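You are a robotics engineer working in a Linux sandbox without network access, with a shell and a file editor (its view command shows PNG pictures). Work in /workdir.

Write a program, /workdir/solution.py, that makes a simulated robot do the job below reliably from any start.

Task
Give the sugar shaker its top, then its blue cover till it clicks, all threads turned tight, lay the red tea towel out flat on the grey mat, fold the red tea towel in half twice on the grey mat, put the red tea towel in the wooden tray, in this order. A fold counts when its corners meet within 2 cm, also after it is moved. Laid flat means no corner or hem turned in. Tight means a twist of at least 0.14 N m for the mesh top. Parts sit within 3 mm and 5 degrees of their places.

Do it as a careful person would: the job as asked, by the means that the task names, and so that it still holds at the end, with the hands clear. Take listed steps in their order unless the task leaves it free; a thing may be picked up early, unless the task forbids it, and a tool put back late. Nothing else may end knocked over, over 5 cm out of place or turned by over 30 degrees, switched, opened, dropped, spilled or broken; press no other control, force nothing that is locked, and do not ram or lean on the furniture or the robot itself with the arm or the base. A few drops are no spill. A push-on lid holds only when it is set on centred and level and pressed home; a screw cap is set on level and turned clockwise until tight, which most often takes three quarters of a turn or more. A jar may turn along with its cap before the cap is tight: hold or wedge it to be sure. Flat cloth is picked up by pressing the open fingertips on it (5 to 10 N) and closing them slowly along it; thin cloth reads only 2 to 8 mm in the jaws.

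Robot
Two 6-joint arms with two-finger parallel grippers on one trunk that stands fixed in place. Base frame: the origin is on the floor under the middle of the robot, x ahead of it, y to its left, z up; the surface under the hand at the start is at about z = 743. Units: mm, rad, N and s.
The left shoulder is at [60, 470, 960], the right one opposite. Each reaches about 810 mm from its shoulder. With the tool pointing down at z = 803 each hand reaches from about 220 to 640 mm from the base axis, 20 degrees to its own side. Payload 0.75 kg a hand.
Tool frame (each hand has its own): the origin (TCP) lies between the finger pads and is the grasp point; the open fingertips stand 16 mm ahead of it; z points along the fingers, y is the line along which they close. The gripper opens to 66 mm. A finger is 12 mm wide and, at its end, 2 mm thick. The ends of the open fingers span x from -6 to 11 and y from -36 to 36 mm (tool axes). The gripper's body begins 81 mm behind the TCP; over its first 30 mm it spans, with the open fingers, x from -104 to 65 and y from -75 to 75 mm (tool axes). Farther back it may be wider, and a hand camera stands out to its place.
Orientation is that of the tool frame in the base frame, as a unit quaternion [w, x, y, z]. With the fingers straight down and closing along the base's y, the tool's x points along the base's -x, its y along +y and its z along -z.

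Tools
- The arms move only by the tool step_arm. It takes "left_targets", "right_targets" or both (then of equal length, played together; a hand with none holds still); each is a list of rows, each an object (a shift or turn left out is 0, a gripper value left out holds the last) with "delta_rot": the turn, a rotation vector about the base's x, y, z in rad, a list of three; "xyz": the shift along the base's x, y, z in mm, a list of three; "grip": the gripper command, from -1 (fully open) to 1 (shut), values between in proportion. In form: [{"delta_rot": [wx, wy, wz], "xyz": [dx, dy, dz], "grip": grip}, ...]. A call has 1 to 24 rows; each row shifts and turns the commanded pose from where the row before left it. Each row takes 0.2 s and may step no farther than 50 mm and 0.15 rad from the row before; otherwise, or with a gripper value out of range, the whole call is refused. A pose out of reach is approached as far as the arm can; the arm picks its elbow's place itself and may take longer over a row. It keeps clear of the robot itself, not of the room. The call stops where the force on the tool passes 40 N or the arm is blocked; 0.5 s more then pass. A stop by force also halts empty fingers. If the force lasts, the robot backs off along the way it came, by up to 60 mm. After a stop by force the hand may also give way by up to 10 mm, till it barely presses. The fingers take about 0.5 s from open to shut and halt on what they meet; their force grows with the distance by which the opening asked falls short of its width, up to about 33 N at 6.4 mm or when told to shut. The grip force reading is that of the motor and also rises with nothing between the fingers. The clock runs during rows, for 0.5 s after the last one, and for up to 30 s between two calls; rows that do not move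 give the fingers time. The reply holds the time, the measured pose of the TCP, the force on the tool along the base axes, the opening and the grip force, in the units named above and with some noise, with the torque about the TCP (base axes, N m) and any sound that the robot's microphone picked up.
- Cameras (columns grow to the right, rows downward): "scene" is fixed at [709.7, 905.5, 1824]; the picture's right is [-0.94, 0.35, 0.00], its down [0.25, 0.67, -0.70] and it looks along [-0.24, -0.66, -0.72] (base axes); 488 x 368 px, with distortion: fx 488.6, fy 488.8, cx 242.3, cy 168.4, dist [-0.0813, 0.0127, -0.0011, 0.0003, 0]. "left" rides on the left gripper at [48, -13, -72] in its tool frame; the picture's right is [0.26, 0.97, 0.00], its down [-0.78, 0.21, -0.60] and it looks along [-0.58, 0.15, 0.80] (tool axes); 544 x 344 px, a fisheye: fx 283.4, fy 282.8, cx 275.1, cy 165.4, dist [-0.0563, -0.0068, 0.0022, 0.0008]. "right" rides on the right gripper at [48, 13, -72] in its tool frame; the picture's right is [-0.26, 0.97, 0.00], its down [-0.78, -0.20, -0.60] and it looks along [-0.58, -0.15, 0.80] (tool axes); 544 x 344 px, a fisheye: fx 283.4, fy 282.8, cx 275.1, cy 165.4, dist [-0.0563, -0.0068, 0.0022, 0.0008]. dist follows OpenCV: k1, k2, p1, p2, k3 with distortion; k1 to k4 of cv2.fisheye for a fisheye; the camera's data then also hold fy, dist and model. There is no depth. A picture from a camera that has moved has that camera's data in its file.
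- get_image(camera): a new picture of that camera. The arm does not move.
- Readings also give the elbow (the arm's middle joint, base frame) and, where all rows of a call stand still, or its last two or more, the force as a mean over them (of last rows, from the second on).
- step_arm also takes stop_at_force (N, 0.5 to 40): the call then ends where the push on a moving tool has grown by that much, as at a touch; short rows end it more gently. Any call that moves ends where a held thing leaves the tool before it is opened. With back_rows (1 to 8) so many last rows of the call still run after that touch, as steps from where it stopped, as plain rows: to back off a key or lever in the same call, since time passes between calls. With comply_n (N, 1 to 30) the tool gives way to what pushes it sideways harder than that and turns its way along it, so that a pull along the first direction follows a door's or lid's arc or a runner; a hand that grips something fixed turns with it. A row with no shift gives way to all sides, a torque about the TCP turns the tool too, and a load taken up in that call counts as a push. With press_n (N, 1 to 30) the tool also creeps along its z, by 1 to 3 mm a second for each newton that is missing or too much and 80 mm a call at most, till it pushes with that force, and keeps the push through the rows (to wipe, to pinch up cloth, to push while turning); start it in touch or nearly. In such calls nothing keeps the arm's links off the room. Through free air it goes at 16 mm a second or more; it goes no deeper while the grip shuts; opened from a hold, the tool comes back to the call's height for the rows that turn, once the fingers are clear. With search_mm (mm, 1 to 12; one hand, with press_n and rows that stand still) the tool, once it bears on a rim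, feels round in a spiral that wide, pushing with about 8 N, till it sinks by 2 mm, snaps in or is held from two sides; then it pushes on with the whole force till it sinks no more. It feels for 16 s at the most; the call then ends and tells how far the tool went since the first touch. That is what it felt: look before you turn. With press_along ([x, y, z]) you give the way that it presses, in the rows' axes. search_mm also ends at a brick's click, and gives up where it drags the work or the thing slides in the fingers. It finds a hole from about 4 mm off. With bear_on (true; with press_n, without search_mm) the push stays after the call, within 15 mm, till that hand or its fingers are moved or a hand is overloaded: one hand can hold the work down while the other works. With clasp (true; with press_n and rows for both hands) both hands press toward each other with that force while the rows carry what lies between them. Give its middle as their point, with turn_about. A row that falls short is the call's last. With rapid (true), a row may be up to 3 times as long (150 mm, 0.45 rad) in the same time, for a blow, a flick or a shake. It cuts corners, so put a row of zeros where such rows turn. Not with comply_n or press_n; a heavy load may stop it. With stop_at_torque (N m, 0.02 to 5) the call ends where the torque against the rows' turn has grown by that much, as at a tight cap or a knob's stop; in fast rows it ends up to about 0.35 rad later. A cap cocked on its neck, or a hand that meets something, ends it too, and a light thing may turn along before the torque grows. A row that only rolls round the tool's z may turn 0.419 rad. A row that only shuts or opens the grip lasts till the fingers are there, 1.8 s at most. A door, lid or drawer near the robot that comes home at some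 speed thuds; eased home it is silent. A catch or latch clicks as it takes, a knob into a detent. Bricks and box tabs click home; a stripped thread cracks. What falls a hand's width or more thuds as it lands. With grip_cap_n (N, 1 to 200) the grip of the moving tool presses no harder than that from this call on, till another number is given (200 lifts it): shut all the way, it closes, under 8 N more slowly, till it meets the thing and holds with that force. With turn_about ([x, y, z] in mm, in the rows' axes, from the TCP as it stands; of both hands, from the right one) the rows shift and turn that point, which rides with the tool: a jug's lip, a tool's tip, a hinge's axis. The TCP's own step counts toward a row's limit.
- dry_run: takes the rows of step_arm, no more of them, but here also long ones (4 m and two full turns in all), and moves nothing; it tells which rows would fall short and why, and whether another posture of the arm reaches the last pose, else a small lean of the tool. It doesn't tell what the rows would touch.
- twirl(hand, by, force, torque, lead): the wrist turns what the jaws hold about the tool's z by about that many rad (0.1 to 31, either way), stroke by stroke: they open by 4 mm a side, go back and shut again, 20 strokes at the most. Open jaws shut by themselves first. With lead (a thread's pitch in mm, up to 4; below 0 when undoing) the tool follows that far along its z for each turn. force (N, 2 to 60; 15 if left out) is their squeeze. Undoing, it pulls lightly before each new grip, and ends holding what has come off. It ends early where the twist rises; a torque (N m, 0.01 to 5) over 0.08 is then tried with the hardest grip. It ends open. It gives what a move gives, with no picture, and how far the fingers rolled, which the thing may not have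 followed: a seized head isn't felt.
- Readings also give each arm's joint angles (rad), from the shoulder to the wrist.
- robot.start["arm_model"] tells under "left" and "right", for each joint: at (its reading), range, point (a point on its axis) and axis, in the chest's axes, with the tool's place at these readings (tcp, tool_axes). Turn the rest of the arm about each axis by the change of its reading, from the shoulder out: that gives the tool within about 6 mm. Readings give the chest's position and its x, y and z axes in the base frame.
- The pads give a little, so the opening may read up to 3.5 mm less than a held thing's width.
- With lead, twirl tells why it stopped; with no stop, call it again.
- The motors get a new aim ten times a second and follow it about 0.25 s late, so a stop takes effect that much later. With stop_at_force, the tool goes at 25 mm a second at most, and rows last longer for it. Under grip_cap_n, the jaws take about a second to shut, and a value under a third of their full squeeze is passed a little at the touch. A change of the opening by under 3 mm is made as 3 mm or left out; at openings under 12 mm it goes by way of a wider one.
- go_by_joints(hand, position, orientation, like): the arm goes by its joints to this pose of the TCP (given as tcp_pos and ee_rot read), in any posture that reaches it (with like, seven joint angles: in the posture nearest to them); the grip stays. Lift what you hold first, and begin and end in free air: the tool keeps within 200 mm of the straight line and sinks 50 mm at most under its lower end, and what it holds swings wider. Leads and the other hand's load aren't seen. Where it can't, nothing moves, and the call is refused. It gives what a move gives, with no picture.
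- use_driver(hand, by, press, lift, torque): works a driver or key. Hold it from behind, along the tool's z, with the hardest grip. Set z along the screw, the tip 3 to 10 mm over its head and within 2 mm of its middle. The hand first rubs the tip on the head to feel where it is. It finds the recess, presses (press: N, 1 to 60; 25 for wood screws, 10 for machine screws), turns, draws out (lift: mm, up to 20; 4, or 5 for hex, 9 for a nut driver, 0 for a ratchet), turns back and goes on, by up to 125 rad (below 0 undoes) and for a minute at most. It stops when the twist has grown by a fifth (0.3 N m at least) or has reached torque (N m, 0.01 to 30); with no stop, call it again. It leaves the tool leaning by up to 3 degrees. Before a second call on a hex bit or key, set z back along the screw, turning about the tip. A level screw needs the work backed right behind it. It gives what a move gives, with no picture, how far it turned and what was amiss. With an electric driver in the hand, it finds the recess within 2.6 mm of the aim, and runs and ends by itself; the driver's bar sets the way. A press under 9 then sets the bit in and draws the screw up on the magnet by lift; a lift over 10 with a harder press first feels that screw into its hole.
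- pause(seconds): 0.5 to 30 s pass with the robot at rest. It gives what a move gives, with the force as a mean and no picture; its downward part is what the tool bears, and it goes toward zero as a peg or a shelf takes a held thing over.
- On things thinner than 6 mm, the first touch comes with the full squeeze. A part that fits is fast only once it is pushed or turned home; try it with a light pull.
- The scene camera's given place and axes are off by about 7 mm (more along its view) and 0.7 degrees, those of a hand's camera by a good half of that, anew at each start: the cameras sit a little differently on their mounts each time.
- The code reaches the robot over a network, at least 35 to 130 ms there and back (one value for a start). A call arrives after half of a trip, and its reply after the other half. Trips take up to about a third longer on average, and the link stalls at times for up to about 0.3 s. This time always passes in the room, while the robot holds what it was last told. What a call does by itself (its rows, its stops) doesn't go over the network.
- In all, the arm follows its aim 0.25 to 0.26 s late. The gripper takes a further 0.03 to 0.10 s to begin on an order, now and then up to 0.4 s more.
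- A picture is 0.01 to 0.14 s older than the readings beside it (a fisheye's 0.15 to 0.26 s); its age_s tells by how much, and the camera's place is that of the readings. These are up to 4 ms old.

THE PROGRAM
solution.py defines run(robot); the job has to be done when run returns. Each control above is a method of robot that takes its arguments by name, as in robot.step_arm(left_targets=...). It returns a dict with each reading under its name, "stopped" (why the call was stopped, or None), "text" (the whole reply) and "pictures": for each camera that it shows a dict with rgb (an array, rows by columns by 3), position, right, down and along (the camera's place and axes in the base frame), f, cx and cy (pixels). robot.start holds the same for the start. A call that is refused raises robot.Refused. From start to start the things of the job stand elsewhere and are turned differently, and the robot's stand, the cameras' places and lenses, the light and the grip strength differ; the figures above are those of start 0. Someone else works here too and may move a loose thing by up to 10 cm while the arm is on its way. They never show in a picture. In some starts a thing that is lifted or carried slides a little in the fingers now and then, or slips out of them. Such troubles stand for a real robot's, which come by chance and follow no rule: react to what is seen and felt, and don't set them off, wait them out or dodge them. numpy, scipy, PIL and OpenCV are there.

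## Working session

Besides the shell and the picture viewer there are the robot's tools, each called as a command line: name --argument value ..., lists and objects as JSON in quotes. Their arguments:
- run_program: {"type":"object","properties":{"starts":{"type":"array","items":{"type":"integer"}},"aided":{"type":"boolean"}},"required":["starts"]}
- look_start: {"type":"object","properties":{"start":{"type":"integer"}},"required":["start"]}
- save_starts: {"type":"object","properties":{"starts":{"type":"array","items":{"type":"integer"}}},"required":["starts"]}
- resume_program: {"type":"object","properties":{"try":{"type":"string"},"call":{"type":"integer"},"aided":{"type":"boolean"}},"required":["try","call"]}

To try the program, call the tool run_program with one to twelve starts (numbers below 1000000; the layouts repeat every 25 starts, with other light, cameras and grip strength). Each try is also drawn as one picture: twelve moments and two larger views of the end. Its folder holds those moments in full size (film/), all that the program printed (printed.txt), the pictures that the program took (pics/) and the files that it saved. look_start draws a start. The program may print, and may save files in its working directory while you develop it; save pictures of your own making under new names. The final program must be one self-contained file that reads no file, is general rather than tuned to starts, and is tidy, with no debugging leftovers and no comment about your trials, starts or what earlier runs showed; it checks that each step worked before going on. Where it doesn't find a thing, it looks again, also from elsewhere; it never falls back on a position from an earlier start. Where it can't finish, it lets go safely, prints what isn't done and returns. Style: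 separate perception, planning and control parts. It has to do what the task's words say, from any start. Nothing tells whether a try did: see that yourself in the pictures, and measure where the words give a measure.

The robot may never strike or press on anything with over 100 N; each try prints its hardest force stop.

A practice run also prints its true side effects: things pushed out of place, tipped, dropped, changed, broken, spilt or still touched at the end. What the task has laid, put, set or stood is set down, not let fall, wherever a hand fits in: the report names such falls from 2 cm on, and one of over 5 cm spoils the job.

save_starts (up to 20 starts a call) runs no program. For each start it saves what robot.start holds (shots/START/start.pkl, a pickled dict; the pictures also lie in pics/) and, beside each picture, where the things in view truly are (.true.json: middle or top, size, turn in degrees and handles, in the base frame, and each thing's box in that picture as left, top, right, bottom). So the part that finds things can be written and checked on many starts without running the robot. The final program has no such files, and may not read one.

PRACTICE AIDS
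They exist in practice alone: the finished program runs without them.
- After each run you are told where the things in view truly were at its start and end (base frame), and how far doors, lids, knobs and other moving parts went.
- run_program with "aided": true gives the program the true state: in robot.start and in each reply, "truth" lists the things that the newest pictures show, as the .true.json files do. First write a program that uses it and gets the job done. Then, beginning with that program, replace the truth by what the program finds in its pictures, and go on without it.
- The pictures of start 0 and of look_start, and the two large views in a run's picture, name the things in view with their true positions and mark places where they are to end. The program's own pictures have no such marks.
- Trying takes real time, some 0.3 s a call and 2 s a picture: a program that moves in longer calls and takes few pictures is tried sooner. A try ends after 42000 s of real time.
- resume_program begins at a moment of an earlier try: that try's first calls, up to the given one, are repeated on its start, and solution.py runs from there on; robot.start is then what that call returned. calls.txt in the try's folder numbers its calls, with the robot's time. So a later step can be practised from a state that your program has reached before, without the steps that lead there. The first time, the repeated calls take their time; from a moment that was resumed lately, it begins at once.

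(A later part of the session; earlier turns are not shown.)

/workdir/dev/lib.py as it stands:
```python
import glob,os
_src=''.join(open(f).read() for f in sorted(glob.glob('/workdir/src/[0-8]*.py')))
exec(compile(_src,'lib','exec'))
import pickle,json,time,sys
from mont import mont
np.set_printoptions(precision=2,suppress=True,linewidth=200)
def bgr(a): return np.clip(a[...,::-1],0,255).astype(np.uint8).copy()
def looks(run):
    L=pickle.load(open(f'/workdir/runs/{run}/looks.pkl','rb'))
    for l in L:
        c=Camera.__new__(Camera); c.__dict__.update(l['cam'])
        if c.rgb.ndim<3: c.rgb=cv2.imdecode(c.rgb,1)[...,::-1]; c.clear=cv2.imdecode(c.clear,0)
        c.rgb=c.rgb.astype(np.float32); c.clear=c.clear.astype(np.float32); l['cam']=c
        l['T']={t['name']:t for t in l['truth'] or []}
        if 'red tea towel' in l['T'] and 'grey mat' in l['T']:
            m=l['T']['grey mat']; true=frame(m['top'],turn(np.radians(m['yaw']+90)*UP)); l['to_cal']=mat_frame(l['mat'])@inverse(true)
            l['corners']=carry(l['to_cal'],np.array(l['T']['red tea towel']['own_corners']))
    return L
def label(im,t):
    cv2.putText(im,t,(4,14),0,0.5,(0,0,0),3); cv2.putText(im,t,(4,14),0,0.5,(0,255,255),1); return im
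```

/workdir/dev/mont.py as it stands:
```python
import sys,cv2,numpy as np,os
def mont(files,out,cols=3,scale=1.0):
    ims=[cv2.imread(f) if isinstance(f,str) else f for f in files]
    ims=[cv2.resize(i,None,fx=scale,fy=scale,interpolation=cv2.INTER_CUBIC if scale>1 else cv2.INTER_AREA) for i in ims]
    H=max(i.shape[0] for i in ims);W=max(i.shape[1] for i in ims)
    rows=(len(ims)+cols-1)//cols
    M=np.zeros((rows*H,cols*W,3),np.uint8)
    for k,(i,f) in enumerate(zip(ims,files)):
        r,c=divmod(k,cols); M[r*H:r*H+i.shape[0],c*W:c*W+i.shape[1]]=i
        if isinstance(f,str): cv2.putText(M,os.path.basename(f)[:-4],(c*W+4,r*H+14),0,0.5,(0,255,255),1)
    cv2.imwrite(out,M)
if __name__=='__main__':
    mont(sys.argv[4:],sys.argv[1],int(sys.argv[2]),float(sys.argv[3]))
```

```bash
cd /workdir; sed -n '/^\[28 /,/^\[46 /p' runs/097*/log.txt | grep -v ' look ' | cut -c1-230; cd dev; rm -f ../view/a.png; python3 - <<'EOF'
from lib import *
ims=[]
for r,i in (('097',2),('097',4),('097',6),('095',5),('095',19),('092',10),('092',8),('092',24),('092',26)):
    L=looks(r+'_start245'); ims.append(label(cv2.resize(bgr(L[i]['cam'].rgb)[30:200,140:420],None,fx=2,fy=2,interpolation=cv2.INTER_CUBIC),f'{r} {i}'))
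mont(ims,'/workdir/view/a.png',3,1.0)
EOF
```

```text
[29 485s]    . step_arm  [5] 1.1s r p[307.8, -251.1, 919.9] F[4.1, 2.7, -0.5] M[-0.05, 0.19, 0.11] w65.9 g0.1 
[30 488s]    . step_arm  [15] 2.2s l p[324.7, 90.3, 819.4] F[-3.6, 6.7, 1.0] M[-0.19, -0.01, 0.04] w43.9 g0.1 
[31 490s]    . step_arm  [4] 0.8s l p[324.6, 86.2, 778.5] F[-2.6, 6.8, 1.8] M[0.19, 0.09, 0.07] w43.9 g0.0 
[32 491s]    . step_arm  [2] 1.4s l p[325.2, 85.3, 765.7] F[-2.6, 5.2, 5.7] M[0.18, 0.13, 0.07] w43.9 g0.1 
[33 492s]    . step_arm {'press_n': 6.0, 'press_along': [0.0, 0.0, -1.0]} [3] 2.2s l p[325.7, 84.5, 765.7] F[-2.4, 4.7, 10.0] M[0.21, 0.22, 0.02] w43.9 g0.0 
[34 495s]    . step_arm {'press_n': 6.0, 'press_along': [0.0, 0.0, -1.0]} [12] 8.3s l p[340.8, 77.3, 764.4] F[-1.0, -0.5, 9.1] M[-0.1, 0.01, -0.11] w2.2 g32.7 
[35 496s]    . step_arm  [2] 2.4s l p[340.8, 77.3, 764.4] F[-0.6, -0.7, 9.4] M[-0.08, -0.03, -0.08] w2.2 g32.7 
[36 497s]    . pause {'seconds': 0.5} [] 2.5s l p[340.8, 77.3, 764.4] F[-0.7, -0.4, 9.6] M[-0.09, -0.01, -0.09] w2.2 g32.7 r p[307.2, -252.0, 920.9] F[5.4, 2.2, 0.0] M[-0.1, 0.14, 0.11] w65.9 g0.0 
[37 497s] >> REL shut [465, 85, 744] [[1, -6, 3], [-2, -34, 3], [2, 1, 2]] spread 35.2 top 764.0 l:w2.2 tip[342  67 747] c1@121
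[38 498s]    . step_arm  [4] 3.7s l p[329.4, 87.0, 763.3] F[4.6, -6.1, -1.7] M[0.17, 0.09, -0.03] w2.2 g32.7 
[39 500s]    . step_arm  [5] 3.3s r p[318.1, -87.0, 810.2] F[-3.0, -3.9, 1.5] M[-0.16, 0.16, 0.03] w40.0 g0.1 
[40 502s]    . step_arm  [4] 3.5s r p[316.7, -85.6, 775.3] F[0.2, 1.1, 1.8] M[-0.16, 0.16, 0.07] w40.0 g0.0 
[41 502s]    . step_arm  [2] 2.7s r p[317.3, -86.1, 765.2] F[-3.8, -5.8, 10.9] M[-0.27, 0.35, 0.14] w40.3 g1.2 
[42 504s]    . step_arm {'press_n': 7.0, 'press_along': [0.0, 0.0, -1.0]} [3] 3.5s r p[317.7, -85.8, 765.3] F[-3.9, -3.1, 6.4] M[-0.1, 0.13, 0.03] w40.3 g0.3 
[43 506s]    . step_arm {'press_n': 7.0, 'press_along': [0.0, 0.0, -1.0]} [12] 11.1s r p[334.5, -81.5, 766.0] F[-6.2, -5.2, 9.8] M[0.05, -0.23, -0.02] w2.2 g33.1 
[44 508s]    . pause {'seconds': 0.5} [] 3.0s l p[329.1, 86.7, 763.4] F[3.7, -5.7, -1.6] M[0.13, 0.04, -0.03] w2.2 g33.0 r p[334.5, -81.5, 766.0] F[-5.1, -4.7, 9.9] M[0.08, -0.22, -0.04] w2.2 g33.3 
[45 508s] >> < pinch True aim [array([324, -86, 748])] lean [0.38] l:w2.2 tip[339  73 751] c1@123 r:w2.2 tip[341 -81 751] c1@182
```

View /workdir/view/a.png

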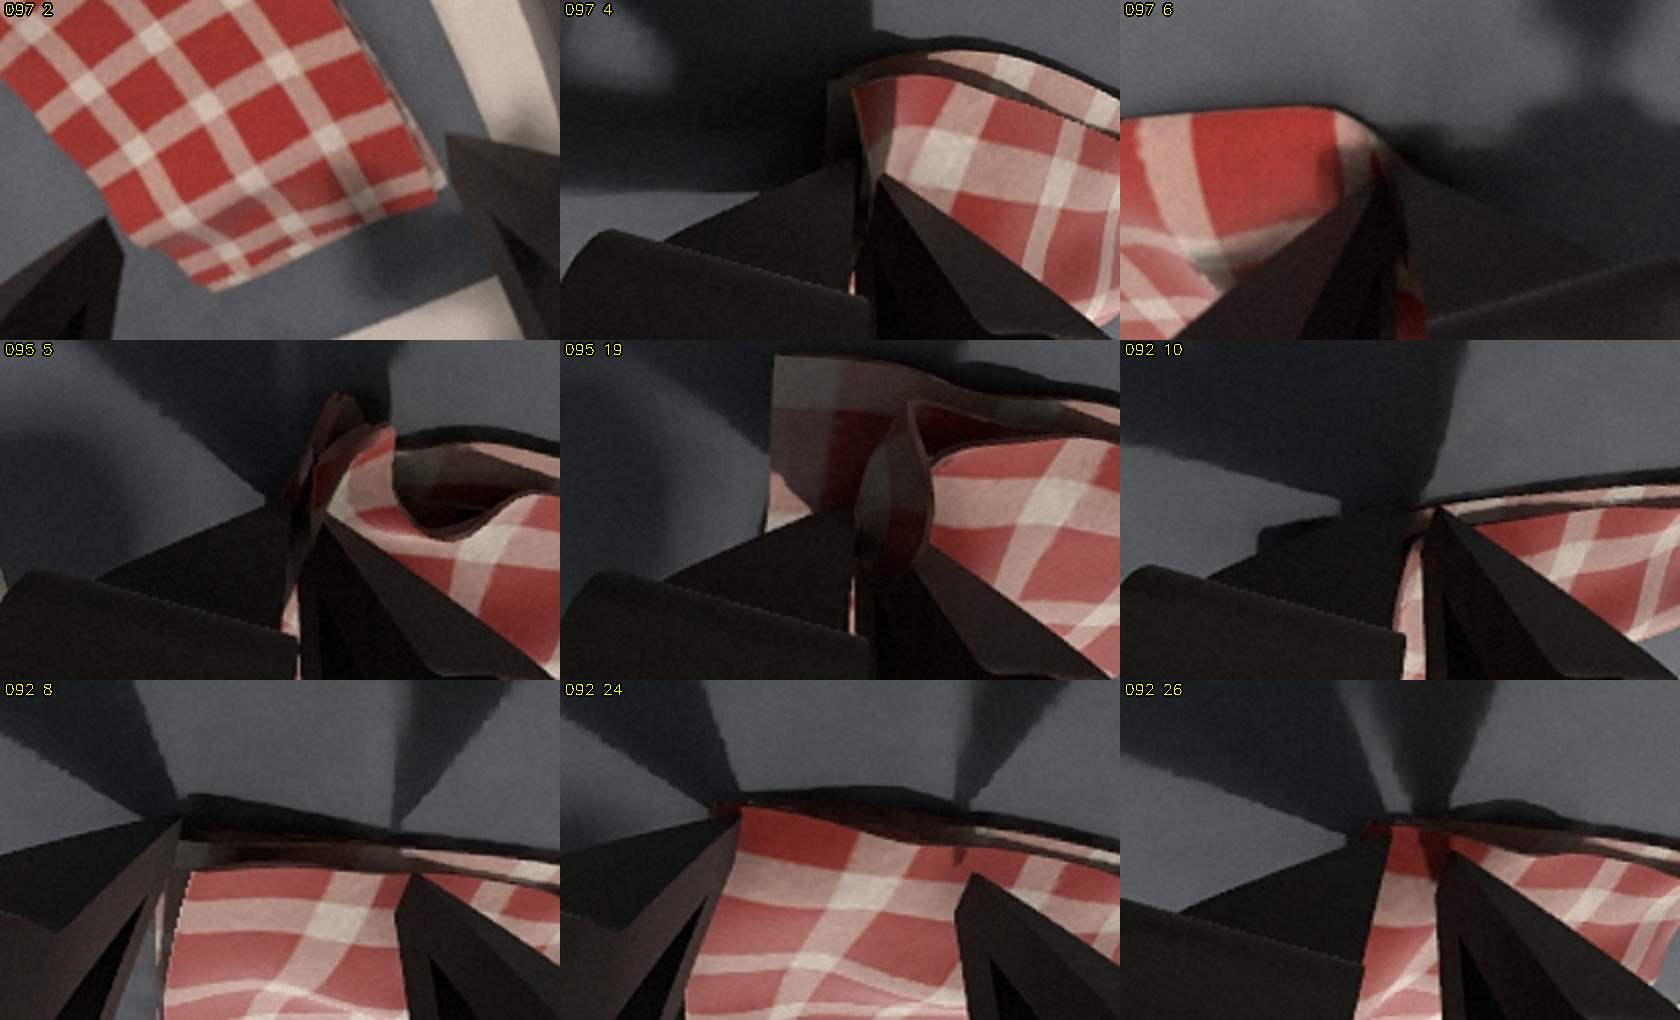

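```bash
cd /workdir && wc -l src/*.py && cat src/74_fold.py
```

```text
   162 src/00_head.py
   272 src/10_camera.py
   230 src/20_cloth_vision.py
   159 src/30_part_vision.py
   241 src/50_control.py
   108 src/60_setup.py
   429 src/65_shaker.py
    94 src/68_cloth.py
   399 src/70_spread.py
   209 src/74_fold.py
    21 src/90_run.py
  2324 total


# ======================================================================================
# Planning: folding the towel and putting it away
# ======================================================================================

PACKET_SIZE = np.array([136.0, 203.0])
HEM_INSET = 13.0
CREASE_DEPTH = 22.0
SWING_LEAN = 0.5
WIDEST_STACK = 15.5
HIGHEST_LUMP = 4.5
FAINTEST_CREASE = 0.26

# The first fold, as legs of places ahead of the towel's middle, heights, and tilts of the left and the right hand; the hems
# come down at a flat angle, so that they trail.
DRAPE = (((10, 165, 0, 0), (135, 155, 0.45, 0.3)),
         ((122, 129, 0.4, 0.25), (60, 110, 0.15, 0), (5, 82, 0, 0), (-35, 50, 0.2, 0), (-80, 18, 0.4, 0)))
DRAPE_END = (-100, 8, 0.4, 0)

# The second fold, as legs of angles round the crease's middle (degrees), heights, and reaches beyond its half length.
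SWING = (((-90, 60, -3), (-88, 135, -3), (-60, 140, -3), (-25, 130, -3)),
         ((10, 105, -3), (45, 72, 2), (65, 55, 6), (77, 45, 9), (88.5, 32, 12)))
SWING_END = (88.6, 10, 14)

# The way of the packet's folded corner in the tray's frame, as legs of places and courses (degrees); the packet trails
# behind it and so turns along the tray.
SLED = (((-65, 150, 70, -98), (-68, -30, 70, -92)),
        ((-52, -97, 70, -80), (0, -113, 62, -62), (37, -93, 48, -46), (56, -68, 25, -38)))
SLED_END = (66, -56, 8, -34)


def tilted(azimuth, tilt, lean=0.0):
    """A tool's axes that close across the azimuth, lean toward it and are tilted to its left."""
    return turn(tilt * level_direction(azimuth)) @ tool_pose(np.zeros(3), azimuth, lean)[:3, :3]


def gripping(arm, tip, azimuth, tilt=0.0, least_lean=0.0):
    """The tilted pose with the fingertips at a point that leans no more than the reach asks."""
    for lean in np.arange(least_lean, 1.2, 0.05):
        pose = tip_pose(tip, tilted(azimuth, tilt, lean))
        if arm.reaches(pose) and arm.reaches(shifted(pose, 20 * UP)):
            return pose
    raise Failure("the towel lies out of reach")


def release_crease(rig, hand, outward):
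    arm = rig.arms[hand]
    rig.hold_still([hand], [grip_for(arm.opening + 12)])
    rig.move({hand: arm.leaned(arm.tip + 70 * UP + 25 * outward, arm.pose)}, speed=80.0)


def fold_lengthwise(rig, corners):
    """Lifts the flat towel by the middles of its short hems and lays it down doubled; the hands keep hold."""
    place, poses = towel_place(rig), {}
    leans = {"left": 0.0, "right": SWING_LEAN}
    for hand, arm in rig.arms.items():
        far, near = corners[1, hand].tip, corners[-1, hand].tip
        azimuth = heading(far - near) - np.pi / 2
        middle = at_height((far + near) / 2, MAT_Z + 2) + SIDE[hand] * HEM_INSET * level_direction(azimuth)
        poses[hand] = gripping(arm, middle, azimuth, 0.0, leans[hand])
    rig.move({"right": [shifted(tool_pose(poses["right"][:3, 3], azimuth), 120 * UP) for azimuth in (0.0, -np.pi / 2)]})
    if not pinch(rig, poses, 46.0):
        raise Failure("the fingers closed without the towel")
    span = length(rig.arms["left"].tip - rig.arms["right"].tip)
    shift = np.clip(rig.calibration.mat[1] - 50, -135.0, -20.0) - place[1, 3]

    def station(x, height, *tilts):
        return {hand: gripping(rig.arms[hand], carry(place, [x, shift + SIDE[hand] * span / 2, height]),
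                               heading(-place[:3, 1]), tilt, leans[hand]) for hand, tilt in zip(HANDS, tilts)}

    hanging_up, laying = ([station(*point) for point in leg] for leg in DRAPE)
    carry_cloth(rig, through(lifted(rig, HANDS, 58.0), *hanging_up), HANDS, speed=120.0, rest=3)
    carry_cloth(rig, through(*laying), HANDS, speed=100.0)
    rig.settle(station(*DRAPE_END), speed=80.0, tolerance=3.0)


def pin_end(rig, pivot, radius):
    """Holds the strip's left end down by its hem, near its free corners; gives the strip's half length at them."""
    arm, (across, along) = rig.arms["left"], pivot[:3, :2].T
    expected = carry(pivot, [PACKET_SIZE[0] + 10, radius + HEM_INSET, 0.0])
    cameras = look_down(rig, {arm.hand: expected - 30 * across}, 190.0)
    corner = ClothMap(cameras).corner(expected, -across - along)
    miss = (corner.tip - expected[:2]) @ pivot[:2, :2]
    if not -4.5 < miss[0] < 6 or abs(miss[1]) > 20 or crease_across(cameras[0], corner) > FAINTEST_CREASE:
        raise Failure("the first fold did not come out square")
    pose = gripping(arm, at_height(corner.tip, MAT_Z + 6) - 28 * across - 12 * along, heading(-along) - 0.4, 0.0, 0.7)
    rig.move({arm.hand: shifted(pose, 50 * UP)}, grip=SHUT)
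    rig.settle({arm.hand: shifted(pose, 12 * UP)}, tolerance=2.0, speed=100.0)
    rig.move({arm.hand: pose}, speed=50.0)
    rig.hold_still([arm.hand], [None] * 3, press_n=4.0, press_along=DOWN, bear_on=True)
    return radius + miss[1] - 2


def fold_across(rig):
    """Swings the right end of the crease round the crease's middle onto its left end; gives the packet's frame."""
    arm = rig.arms["right"]
    start, goal = (at_height(rig.arms[hand].tip, MAT_Z) for hand in ("right", "left"))
    pivot = frame((start + goal) / 2, turn((heading(goal - start) - np.pi / 2) * UP))
    pivot = shifted(pivot, -CREASE_DEPTH * pivot[:3, 0])
    radius = length(goal - start) / 2
    release_crease(rig, "left", -pivot[:3, 0])
    radii = [radius, pin_end(rig, pivot, radius)]

    def station(angle, height, beyond):
        azimuth = heading(pivot[:3, 0]) + np.radians(angle)
        side, reach = np.clip(-(angle + 40) / 45, -1, 1), np.interp(angle, (0, 75), radii) + beyond
        tip = (pivot[:3, 3] + np.sqrt(reach ** 2 - height ** 2) * level_direction(azimuth)
               + side * CREASE_DEPTH * level_direction(azimuth + np.pi / 2) + height * UP)
        return {arm.hand: gripping(arm, tip, azimuth, -0.4 * np.clip(angle / 60, 0, 1), SWING_LEAN)}

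    for leg in SWING:
        carry_cloth(rig, through(*[station(*point) for point in leg]), [arm.hand], speed=110.0)
    pin = rig.arms["left"].pose
    rig.move({"left": [shifted(pin, up * UP + left * LEFT) for up, left in ((5, 0), (15, 15), (50, 70))]}, speed=100.0)
    rig.settle(station(*SWING_END), tolerance=2.0, speed=50.0)
    release_crease(rig, arm.hand, -pivot[:3, 0])
    retire(rig, ["left"])
    return pivot @ frame([*PACKET_SIZE / 2, 0.0])


def inspect_packet(rig, place, phase, highest_lump=HIGHEST_LUMP):
    """The twice folded towel's corners, from the folded one to the stack of the free ones at the frame's far left."""
    whole = survey(rig, place, {"right": (0, 60)}, {"right": (0, -60)})
    corners = sorted(whole.corners().values(), key=lambda corner: corner.tip @ place[:2, :2] @ PACKET_SIZE)
    tips, stack = np.array([corner.tip for corner in corners]), corners[-1]
    if np.any(np.abs(np.sort(length(tips[:3] - stack.tip)) - [*PACKET_SIZE, length(PACKET_SIZE)]) > [30, 30, 55]):
        raise Failure("the folded towel does not lie square")
    z = place[2, 3] + 7
    cloth = ClothMap(look_down(rig, {nearest_hand(rig, stack.tip): stack.tip + 28 * stack.inward}, 170.0, 0.0, 0.1), z)
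    free = stacked_tips(cloth, cloth.corner(stack.tip, stack.inward), z + 2, phase)
    if length(free[:, None] - free).max() > WIDEST_STACK:
        raise Failure("the folded towel's corners do not meet")
    if lump_height(whole.cameras + cloth.cameras, tips, place[2, 3]) > highest_lump:
        raise Failure("the folded towel bulges as over a corner that is turned in")
    retire(rig, ["left"])
    return tips


def find_tray(rig, hint=None):
    """The tray's frame, from close by."""
    hand = "right"
    tray = spot_tray([rig.look("scene")], 5.0) if hint is None else hint
    targets = [] if tray is None else [tray[:3, 3]]
    for target in targets + [np.array([x, -450.0, TABLE_Z]) for x in (420.0, 600.0)]:
        for _ in range(3):
            tray = spot_tray(look_twice(rig, hand, target, 330.0), 3.0)
            if tray is None:
                break
            if length((tray[:3, 3] - target)[:2]) < 45:
                return tray
            target = tray[:3, 3]
    raise Failure("the wooden tray was not found")


def shovel_corner(rig, arm, tip, inward):
    """Pushes one finger under a folded corner and clamps all its layers on that finger."""
    hand, shares = arm.hand, np.linspace(0, 1, 11)
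    openings, poses = 44.0 - 40.0 * shares, []
    for share, opening in zip(shares, openings):
        pose = gripping(arm, at_height(tip, MAT_Z + 1) + (37 * share - 5) * inward, heading(inward) - np.pi / 2, 0.2 + 0.3 * share ** 2)
        poses.append(shifted(pose, opening / 2 * pose[:3, 1]))
    rig.move({hand: shifted(poses[0], 50 * UP)}, grip=grip_for(openings[0]))
    rig.settle({hand: shifted(poses[0], 14 * UP)}, tolerance=2.0, speed=120.0)
    rig.move({hand: poses[0]}, speed=60.0)
    rig.hold_still([hand], [None] * 3, press_n=6.0, press_along=DOWN)
    rows = [{"xyz": (after - before)[:3, 3].tolist(), "delta_rot": turn_vector(after[:3, :3] @ before[:3, :3].T).tolist(),
             "grip": grip_for(opening)} for before, after, opening in zip(poses, poses[1:], openings[1:])]
    press_through(rig, {hand: rows + [{"xyz": [0.0, 0.0, 0.0], "grip": SHUT}] * 2}, 6.0)
    rig.hold_still([hand], [None, None])


def put_in_tray(rig, tips):
    """Takes the packet by its folded corner and draws it over the tray's rim; gives the tray's frame."""
    arm, tray = rig.arms["right"], find_tray(rig)
    shovel_corner(rig, arm, tips[0], level_direction(heading(tips[-1] - tips[0])))
    if not holds_cloth(arm):
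        raise Failure("the fingers did not get the corner of the folded towel")

    def station(x, y, height, course):
        return {arm.hand: arm.leaned(carry(tray, [x, y, height]), tilted(heading(tray[:3, 0]) + np.radians(course + 90), 0.5))}

    carry_cloth(rig, {arm.hand: shifted(arm.pose, 40 * UP - 20 * LEFT)}, [arm.hand], speed=110.0)
    for leg in SLED:
        carry_cloth(rig, through(*[station(*point) for point in leg]), [arm.hand], speed=110.0)
    rig.settle(station(*SLED_END), tolerance=3.0, speed=50.0)
    outward = tray[:3, :3] @ level_direction(np.radians(SLED_END[3]))
    rig.move({arm.hand: shifted(arm.pose, 8 * UP + 4 * outward)}, speed=15.0, grip=grip_for(36.0), rest=1)
    rig.move({arm.hand: [arm.leaned(arm.tip + shift, arm.pose) for shift in (8 * UP + 12 * outward, 80 * UP + 25 * outward)]},
             speed=80.0)
    return tray


def check_tray(rig, tray, phase):
    """Looks whether the packet lies square and within the tray's rim."""
    tray = find_tray(rig, tray)
    tips = inspect_packet(rig, tray @ frame(np.zeros(3), turn(np.pi / 2 * UP)), phase, 2 * HIGHEST_LUMP)
    tips = (tips - tray[:2, 3]) @ tray[:2, :2]
    if np.any(np.abs(tips) > TRAY_SIZE / 2 + 18) or length(tips.mean(0)) > 58:
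        raise Failure("the folded towel does not lie within the tray")


def fold_and_store(rig):
    cloth = spread_towel(rig)
    corners = cloth.corners()
    phase = plaid_phase(cloth, corners[-1, "right"], MAT_Z + 2)[0]
    fold_lengthwise(rig, corners)
    tips = inspect_packet(rig, fold_across(rig), phase)
    check_tray(rig, put_in_tray(rig, tips), phase)
```

```bash
cd /workdir && cat dev/n6.py; echo ------; cat dev/n7.py; echo -----; cat dev/hooks.py; echo ----; cat dev/hooks2.py; echo ----; cat dev/x9.py; echo ---; cat dev/full.py; echo ---; cat dev/harness.py
```

```text
LIMIT = 1e9
def rel4(rig, tag, *cams):
    snap(rig, tag, *(cams or ('scene',))); c = corners()
    note('>> REL', tag, c[3].round().astype(int).tolist(), (c[:3] - c[3]).round().astype(int).tolist(), 'spread', spread4(), 'top', thing('red tea towel')['top_z'], grips(rig, False))
def shovel(rig, edges, lean=0.0):
    shares = np.linspace(0, 1, 11)
    openings, poses = 40.0 - 36.0 * shares, {}
    for hand, (tip, inward, sign) in edges.items():
        poses[hand] = []
        for share, opening in zip(shares, openings):
            pose = gripping(rig.arms[hand], at_height(tip, MAT_Z + 1) + (32 * share - 10) * inward, heading(inward) - sign * np.pi / 2, sign * 0.15, lean)
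            poses[hand].append(shifted(pose, sign * opening / 2 * pose[:3, 1]))
    def first(z): return {hand: shifted(part[0], z * UP) for hand, part in poses.items()}
    rig.move(first(50), grip=grip_for(openings[0]))
    rig.settle(first(20), tolerance=2.0, speed=120.0)
    rig.move(first(0), speed=60.0)
    rig.hold_still(list(poses), [None] * 3, press_n=6.0, press_along=DOWN)
    rows = {hand: [{"xyz": (after - before)[:3, 3].tolist(), "delta_rot": turn_vector(after[:3, :3] @ before[:3, :3].T).tolist(),
             "grip": grip_for(opening)} for before, after, opening in zip(part, part[1:], openings[1:])] + [{"xyz": [0.0, 0.0, 0.0], "grip": SHUT}] * 2 for hand, part in poses.items()}
    press_through(rig, rows, 6.0)
    rig.hold_still(list(poses), [None, None])
    for arm in [rig.arms[hand] for hand in poses] * 2:
        if arm.squeeze < FIRM_GRIP:
            rig.hold_still([arm.hand], [grip_for(arm.opening + 4), SHUT, None])
    rel4(rig, 'shut', *poses)
def packet_tips(rig, place):
    whole = survey(rig, place, {"right": (0, 60)}, {"right": (0, -60)})
    cs_ = sorted(whole.corners().values(), key=lambda corner: corner.tip @ place[:2, :2] @ PACKET_SIZE)
    return np.array([corner.tip for corner in cs_])
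def redrape(rig, tips):
    place = towel_place(rig)
    along = level_direction(heading(tips[2] - tips[0])); across = np.cross(along, UP)
    rig.move({hand: facing(hand, at_height(tips[0 if hand == 'right' else 2], 900) + SIDE[hand] * 40 * LEFT, 0.35) for hand in HANDS})
    shovel(rig, {'right': (tips[0] + 20 * along[:2], across, -1), 'left': (tips[2] - 35 * along[:2], across, 1)}, 0.35)
    span = length(rig.arms["left"].tip - rig.arms["right"].tip)
    shift = (rig.arms["left"].tip + rig.arms["right"].tip)[1] / 2 - place[1, 3]
    def station(x, height, *tilts):
        return {hand: gripping(rig.arms[hand], carry(place, [x, shift + SIDE[hand] * span / 2, height]),
                               heading(-SIDE[hand] * place[:3, 1]), SIDE[hand] * min(tilts[0], 0.15 + max(x, 0) / 300), 0.35) for hand in HANDS}
    hanging_up, laying = ([station(*point) for point in leg] for leg in DRAPE)
    carry_cloth(rig, through(station(-70, 70, 0.3), *hanging_up), HANDS, speed=120.0, rest=3)
    rel4(rig, 'hang', 'scene', *HANDS)
    carry_cloth(rig, through(*laying), HANDS, speed=100.0)
    rig.settle(station(*DRAPE_END), speed=80.0, tolerance=3.0)
    rel4(rig, 'laid', 'scene', *HANDS)
    for hand in HANDS: release_crease(rig, hand, -place[:3, 0])
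    retire(rig, ['left'])
    rel4(rig, 'free')
def verdict(rig, place):
    try: inspect_packet(rig, place, np.zeros(2)); note('>> VERDICT ok')
    except Failure as e: note('>> VERDICT', e)
_lump = lump_height
def lump_height(*a):
    r = _lump(*a); note('>> LUMP', round(r, 1)); return r
WIDEST_STACK = 99
def experiment(robot):
    rig = resumed(robot, '086_start%d' % variant())
    place = fold_across(rig); rel4(rig, 'folded')
    for k in range(2):
        redrape(rig, packet_tips(rig, place)); verdict(rig, place)
------
def firm(rig, hands):
    for arm in [rig.arms[hand] for hand in hands] * 2:
        if arm.squeeze < FIRM_GRIP:
            rig.hold_still([arm.hand], [grip_for(arm.opening + 4), SHUT, None])
def redrape(rig, tips):
    place, (left, right) = towel_place(rig), rig.arms.values()
    along = level_direction(heading(tips[2] - tips[0])); across = np.cross(along, UP)
    rig.move({'right': facing('right', at_height(tips[0], 900) - 150 * along, 0.35)})
    shovel_corner(rig, left, at_height(tips[2], 0) - 32 * along - 6 * across, across); firm(rig, ['left']); rel4(rig, 'shut', 'left')
    rig.move({'left': gripping(left, left.tip + 4 * UP, heading(-along), 0.15, 0.35)}, speed=80.0)
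    pinch(rig, {'right': gripping(right, at_height(tips[0], MAT_Z + 5) + 20 * along + 11 * across, heading(along), -0.15, 0.35)}, 40.0, shifts={'right': 14 * across})
    rel4(rig, 'shut', 'right')
    span = length(left.tip - right.tip)
    shift = (left.tip + right.tip)[1] / 2 - place[1, 3]
    def station(x, height, *tilts):
        return {hand: gripping(rig.arms[hand], carry(place, [x, shift + SIDE[hand] * span / 2, height]),
                               heading(-SIDE[hand] * place[:3, 1]), SIDE[hand] * min(tilts[0], 0.15 + max(x, 0) / 300), 0.35) for hand in HANDS}
    hanging_up, laying = ([station(*point) for point in leg] for leg in DRAPE)
    carry_cloth(rig, through(station(-70, 70, 0.3), *hanging_up), HANDS, speed=120.0, rest=3)
    rel4(rig, 'hang', 'scene')
    carry_cloth(rig, through(*laying), HANDS, speed=100.0)
    rig.settle(station(*DRAPE_END), speed=80.0, tolerance=3.0)
    for hand in HANDS: release_crease(rig, hand, -place[:3, 0])
    retire(rig, ['left'])
    rel4(rig, 'free')
def experiment(robot):
    rig = resumed(robot, '086_start%d' % variant())
    place = fold_across(rig); rel4(rig, 'folded')
    for k in range(3):
        redrape(rig, packet_tips(rig, place))
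        if spread4() > 60: break
-----
def corners():
    return to_cal(np.array(thing('red tea towel')['own_corners'], float))
def cs(): return corners().astype(int).tolist()
def hook(name, after=None):
    f = globals()[name]
    def g(*a, **k):
        try:
            r = f(*a, **k)
        except Failure as e:
            note('>> <', name, 'FAILED', e); raise
        note('>> <', name, after(r, *a) if after else '')
        return r
    globals()[name] = g
def grips(rig, look=True):
    if look and STATE['truth']: snap(rig, 'truth', 'scene')
    out = []
    for h, a in rig.arms.items():
        if a.opening < 30:
            d = length(corners() - a.tip) if STATE['truth'] else np.zeros(1)
            out.append(f"{h[0]}:w{a.opening} tip{a.tip.astype(int)} c{d.argmin()}@{d.min():.0f}")
    return ' '.join(out)
def run_number():
    import re
    return int(re.search(r'/(\d+)_[^/]*$', os.getcwd()).group(1))
def tell(rig, tag, *cams):
    snap(rig, tag, *(cams or ('scene',)))
    t = thing('red tea towel')
    note('>>', tag, cs(), 'top', t['top_z'], 'open', t['lies_open'], grips(rig, False))
def named_corners():
    c = corners(); m = c.mean(0)
    return {(f, h): int(np.argmax((c - m)[:, 0] * (1 if f == 'far' else -1) + (c - m)[:, 1] * SIDE[h])) for f in ('far', 'near') for h in HANDS}
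V = open('/workdir/dev/variant').read().split()
def spread4():
    c = corners(); return max(length(a - b) for a in c for b in c).round(1)
def pairs():
    c = corners(); return (c[0] - c[1]).round().tolist(), (c[3] - c[2]).round().tolist()
def sides():
    c = corners(); return length(c - np.roll(c, -1, 0)).round().astype(int).tolist()
def finger_pose(point, axes, opening):
    s = -np.sign(axes[2, 1]) or 1.0
    return frame(np.asarray(point, float) - axes[:3, :3] @ (TIP + [0, s * opening / 2, 0]), axes[:3, :3])
hook("pinch", lambda r, rig, poses, *a: f"{r} aim {[carry(p, TIP).astype(int) for p in poses.values() if p is not None]} lean {[round(float(np.arccos(-p[2,2])),2) for p in poses.values() if p is not None]} {grips(rig)}")
hook('catch_lowest_corner', lambda r, rig, *a: f"span {r:.0f} {grips(rig)}")
hook('stretch_diagonal'); hook('draw_over_edges')
hook('lay_by_hem', lambda r, rig, end: end)
----
def ctext(c): return [(k.tip.round().astype(int).tolist(), round(float(k.bluntness))) for k in c.values()]
def truth_line():
    if not STATE['truth']: return ''
    t = thing('red tea towel'); return f"TRUE {cs()} {sides()} top {t['top_z']} open {t['lies_open']} spread {spread4()}"
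_corners = ClothMap.corners
def _logged_corners(self):
    c = _corners(self)
    place, miss = fit_rectangle(c, TOWEL_SIZE)
    extra = f"miss {miss:.0f} dent {self.dent(place, TOWEL_SIZE):.0f}" if self.share > 0.7 else ''
    note('>> SURVEY', extra, [round(float(k.bluntness)) for k in c.values()], [x.round().tolist() for x in side_lengths(c)], truth_line()); return c
ClothMap.corners = _logged_corners
hook('flaps', lambda r, cam, *a: f"{ {h: round(float(v), 2) for h, v in r[1].items()} }")
hook('smooth_towel', lambda r, *a: 'FLAT' if r else 'gave up')
hook('fold_lengthwise', lambda r, rig, *a: (STATE['truth'] and snap(rig, 'strip', 'scene'), 'STRIP ' + truth_line())[1])
hook('pin_end', lambda r, rig, *a: (STATE['truth'] and snap(rig, 'pin', 'left'), str(rig.arms['left'].tip.round()) + truth_line())[1])
hook('shovel_corner', lambda r, rig, *a: (STATE['truth'] and snap(rig, 'shovel', 'right'), f"w{rig.arms['right'].opening} " + truth_line())[1])
hook('find_tray', lambda r, rig, *a: f"{r[:2, 3]} {np.degrees(heading(r[:3, 0])):.0f}" + (f" true {to_cal(np.array(thing('wooden tray')['centre'], float))[:2]} {thing('wooden tray')['yaw'] + 90:.0f}" if STATE['truth'] else ''))
hook('check_tray', lambda *a: 'DONE')
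hook('put_towel_down')
_note = Rig.note
def _limited(self, reply):
    if STATE['t'] > LIMIT: raise KeyboardInterrupt('time')
    return _note(self, reply)
Rig.note = _limited
hook('stacked_tips', lambda r, *a: f"GAP {length(r[:, None] - r).max():.0f} true {spread4() if STATE['truth'] else ''}")
----
LIMIT = 800
def experiment(robot):
    rig = Rig(robot); calibrate(rig); save_cal(rig)
    persist(rig, lambda count: fold_and_store(rig), 12, put_towel_down)
    retire(rig, HANDS)
---
LIMIT = 2000
_calibrate = calibrate
def calibrate(rig): _calibrate(rig); save_cal(rig)
for _n in ('move_part', 'screw_on_top', 'click_on_cover', 'assemble_shaker'): hook(_n)
hook('screwing_stroke', lambda r, rig, hand, seat: f"{r[1]} j5 {rig.arms[hand].joints[5]:.2f} M {rig.arms[hand].moment[2]}")
exec(open('/workdir/src/90_run.py').read().replace('def run(', 'def experiment('))
---

# ---------------------------------------------------------------- development harness
import pickle, time, traceback, os, sys
np.set_printoptions(precision=1, suppress=True, linewidth=200)
LOOKS = []
LOGF = open('log.txt', 'w')
STATE = {'truth': None, 'calls': 0, 't': 0.0}
def print(*a): note('>> PRINT', *a)
def note(*a):
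    LOGF.write(' '.join(map(str, (f"[{STATE['calls']} {STATE['t']:.0f}s]", *a))) + '\n'); LOGF.flush()
def thing(name):
    return [t for t in STATE['truth'] if t['name'] == name][0]
def brief():
    out = []
    for t in STATE['truth'] or []:
        if t['name'] == 'red tea towel':
            out.append(f"towel own {np.array(t['own_corners']).astype(int).tolist()} top {t['top_z']} open {t['lies_open']}")
        elif t['name'] in ('shaker can', 'mesh top', 'blue cover'):
            out.append(f"{t['name'].split()[1]} {np.array(t['centre']).astype(int).tolist()} y{t['yaw']:.0f} t{t['tilt']}")
    return ' | '.join(out)
class Spy:
    def __init__(self, robot):
        self._r = robot; self.start = robot.start; self.Refused = robot.Refused
        STATE['truth'] = robot.start.get('truth')
    def __getattr__(self, name):
        f = getattr(self._r, name)
        def call(**kw):
            t0 = time.time()
            r = f(**kw)
            STATE['calls'] += 1; STATE['t'] = r.get('time_s', STATE['t'])
            if r.get('truth'):
                old = {t['name']: t for t in STATE['truth'] or []}; old.update({t['name']: t for t in r['truth']}); STATE['truth'] = list(old.values())
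            if name != 'get_image':
                extra = [l for l in r['text'].split('\n') if not l.startswith(('time_s', 'left_', 'right_', 'chest', 'left joints', 'right joints'))]
                opts = {k: v for k, v in kw.items() if not k.endswith('targets')}
                hands = [h for h in HANDS if h + '_targets' in kw or kw.get('hand') == h or name == 'pause']
                note('   .', name, opts or '', [len(kw[k]) for k in kw if k.endswith('targets')], f'{time.time()-t0:.1f}s', *[f"{h[0]} p{r[h+'_tcp_pos']} F{r[h+'_wrist_force']} M{r[h+'_moment']} w{r[h+'_grip_width']} g{r[h+'_grasp_force']}" for h in hands if h+'_tcp_pos' in r], *extra, r['stopped'] and 'STOP:' + r['stopped'] or '')
            return r
        return call
def caller():
    f = sys._getframe(2)
    while f.f_code.co_name.startswith('<') or f.f_code.co_name in ('look_down', 'look_twice', 'g'): f = f.f_back
    return f.f_code.co_name
_look = Rig.look
def _logged_look(self, name, **kw):
    c = _look(self, name, **kw)
    d = copy.copy(c).__dict__.copy(); d['rgb'] = cv2.imencode('.jpg', c.rgb.astype(np.uint8)[..., ::-1], [1, 96, cv2.IMWRITE_JPEG_SAMPLING_FACTOR, cv2.IMWRITE_JPEG_SAMPLING_FACTOR_444])[1]; d['clear'] = cv2.imencode('.png', (c.clear > 0.5).astype(np.uint8))[1]
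    LOOKS.append(dict(name=name, cam=d, truth=STATE['truth'], call=STATE['calls'], tag=STATE.get('tag') or caller(), mat=self.calibration.mat.copy(),
                      poses={h: a.pose for h, a in self.arms.items()}, opening={h: a.opening for h, a in self.arms.items()}))
    note('look', len(LOOKS) - 1, name, LOOKS[-1]['tag'], brief())
    return c
Rig.look = _logged_look
def snap(rig, tag, *names):
    STATE['tag'] = tag
    out = [rig.look(n) for n in names]
    STATE['tag'] = ''
    return out
def save_cal(rig):
    c = rig.calibration
    pickle.dump(dict(start={k: v for k, v in rig.robot.start.items() if k != 'pictures'} | {'pictures': {k: dict(v) for k, v in rig.robot.start['pictures'].items()}},
                     offsets=c.offsets, mounts=c.mounts, mat=c.mat), open('cal.pkl', 'wb'))
    note('cal', c.mat, c.offsets['left'] * 1000, c.offsets['right'] * 1000, c.mounts['left'][:3], c.mounts['right'][:3])
def resumed(robot, folder):
    d = pickle.load(open(f'/workdir/runs/{folder}/cal.pkl', 'rb'))
    robot.start = d['start']; rig = Rig(robot); c = rig.calibration
    c.offsets, c.mounts, c.mat = d['offsets'], d['mounts'], d['mat']
    r = rig.pause()
    for a in rig.arms.values():
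        a.force = np.array(r[a.hand + '_wrist_force'])
        _, axes, points = a.chain.links(a.joints)
        a.lead = np.clip(-np.array([0.008, 0.0125, 0.009, 0, 0.02, 0]) * np.r_[np.cross(axes[:3], points[4] - points[:3]) @ a.force / 1000, axes[3:] @ a.moment], -0.025, 0.025)
    save_cal(rig)
    return rig
def run(robot):
    try:
        experiment(Spy(robot))
    except BaseException as e:
        note(traceback.format_exc()); sys.stdout.write('EXC ' + repr(e)[:200] + '\n')
    finally:
        pickle.dump(LOOKS, open('looks.pkl', 'wb'))
def variant():
    import re
    return int(re.search(r'start(\d+)', os.getcwd()).group(1))
RIG = []
def to_cal(points):
    m = thing('grey mat'); true = frame(m['top'], turn(np.radians(m['yaw'] + 90) * UP))
    return carry(mat_frame(RIG[-1].calibration.mat) @ inverse(true), points)
_init = Rig.__init__
def _kept(self, robot): _init(self, robot); RIG.append(self)
Rig.__init__ = _kept
```

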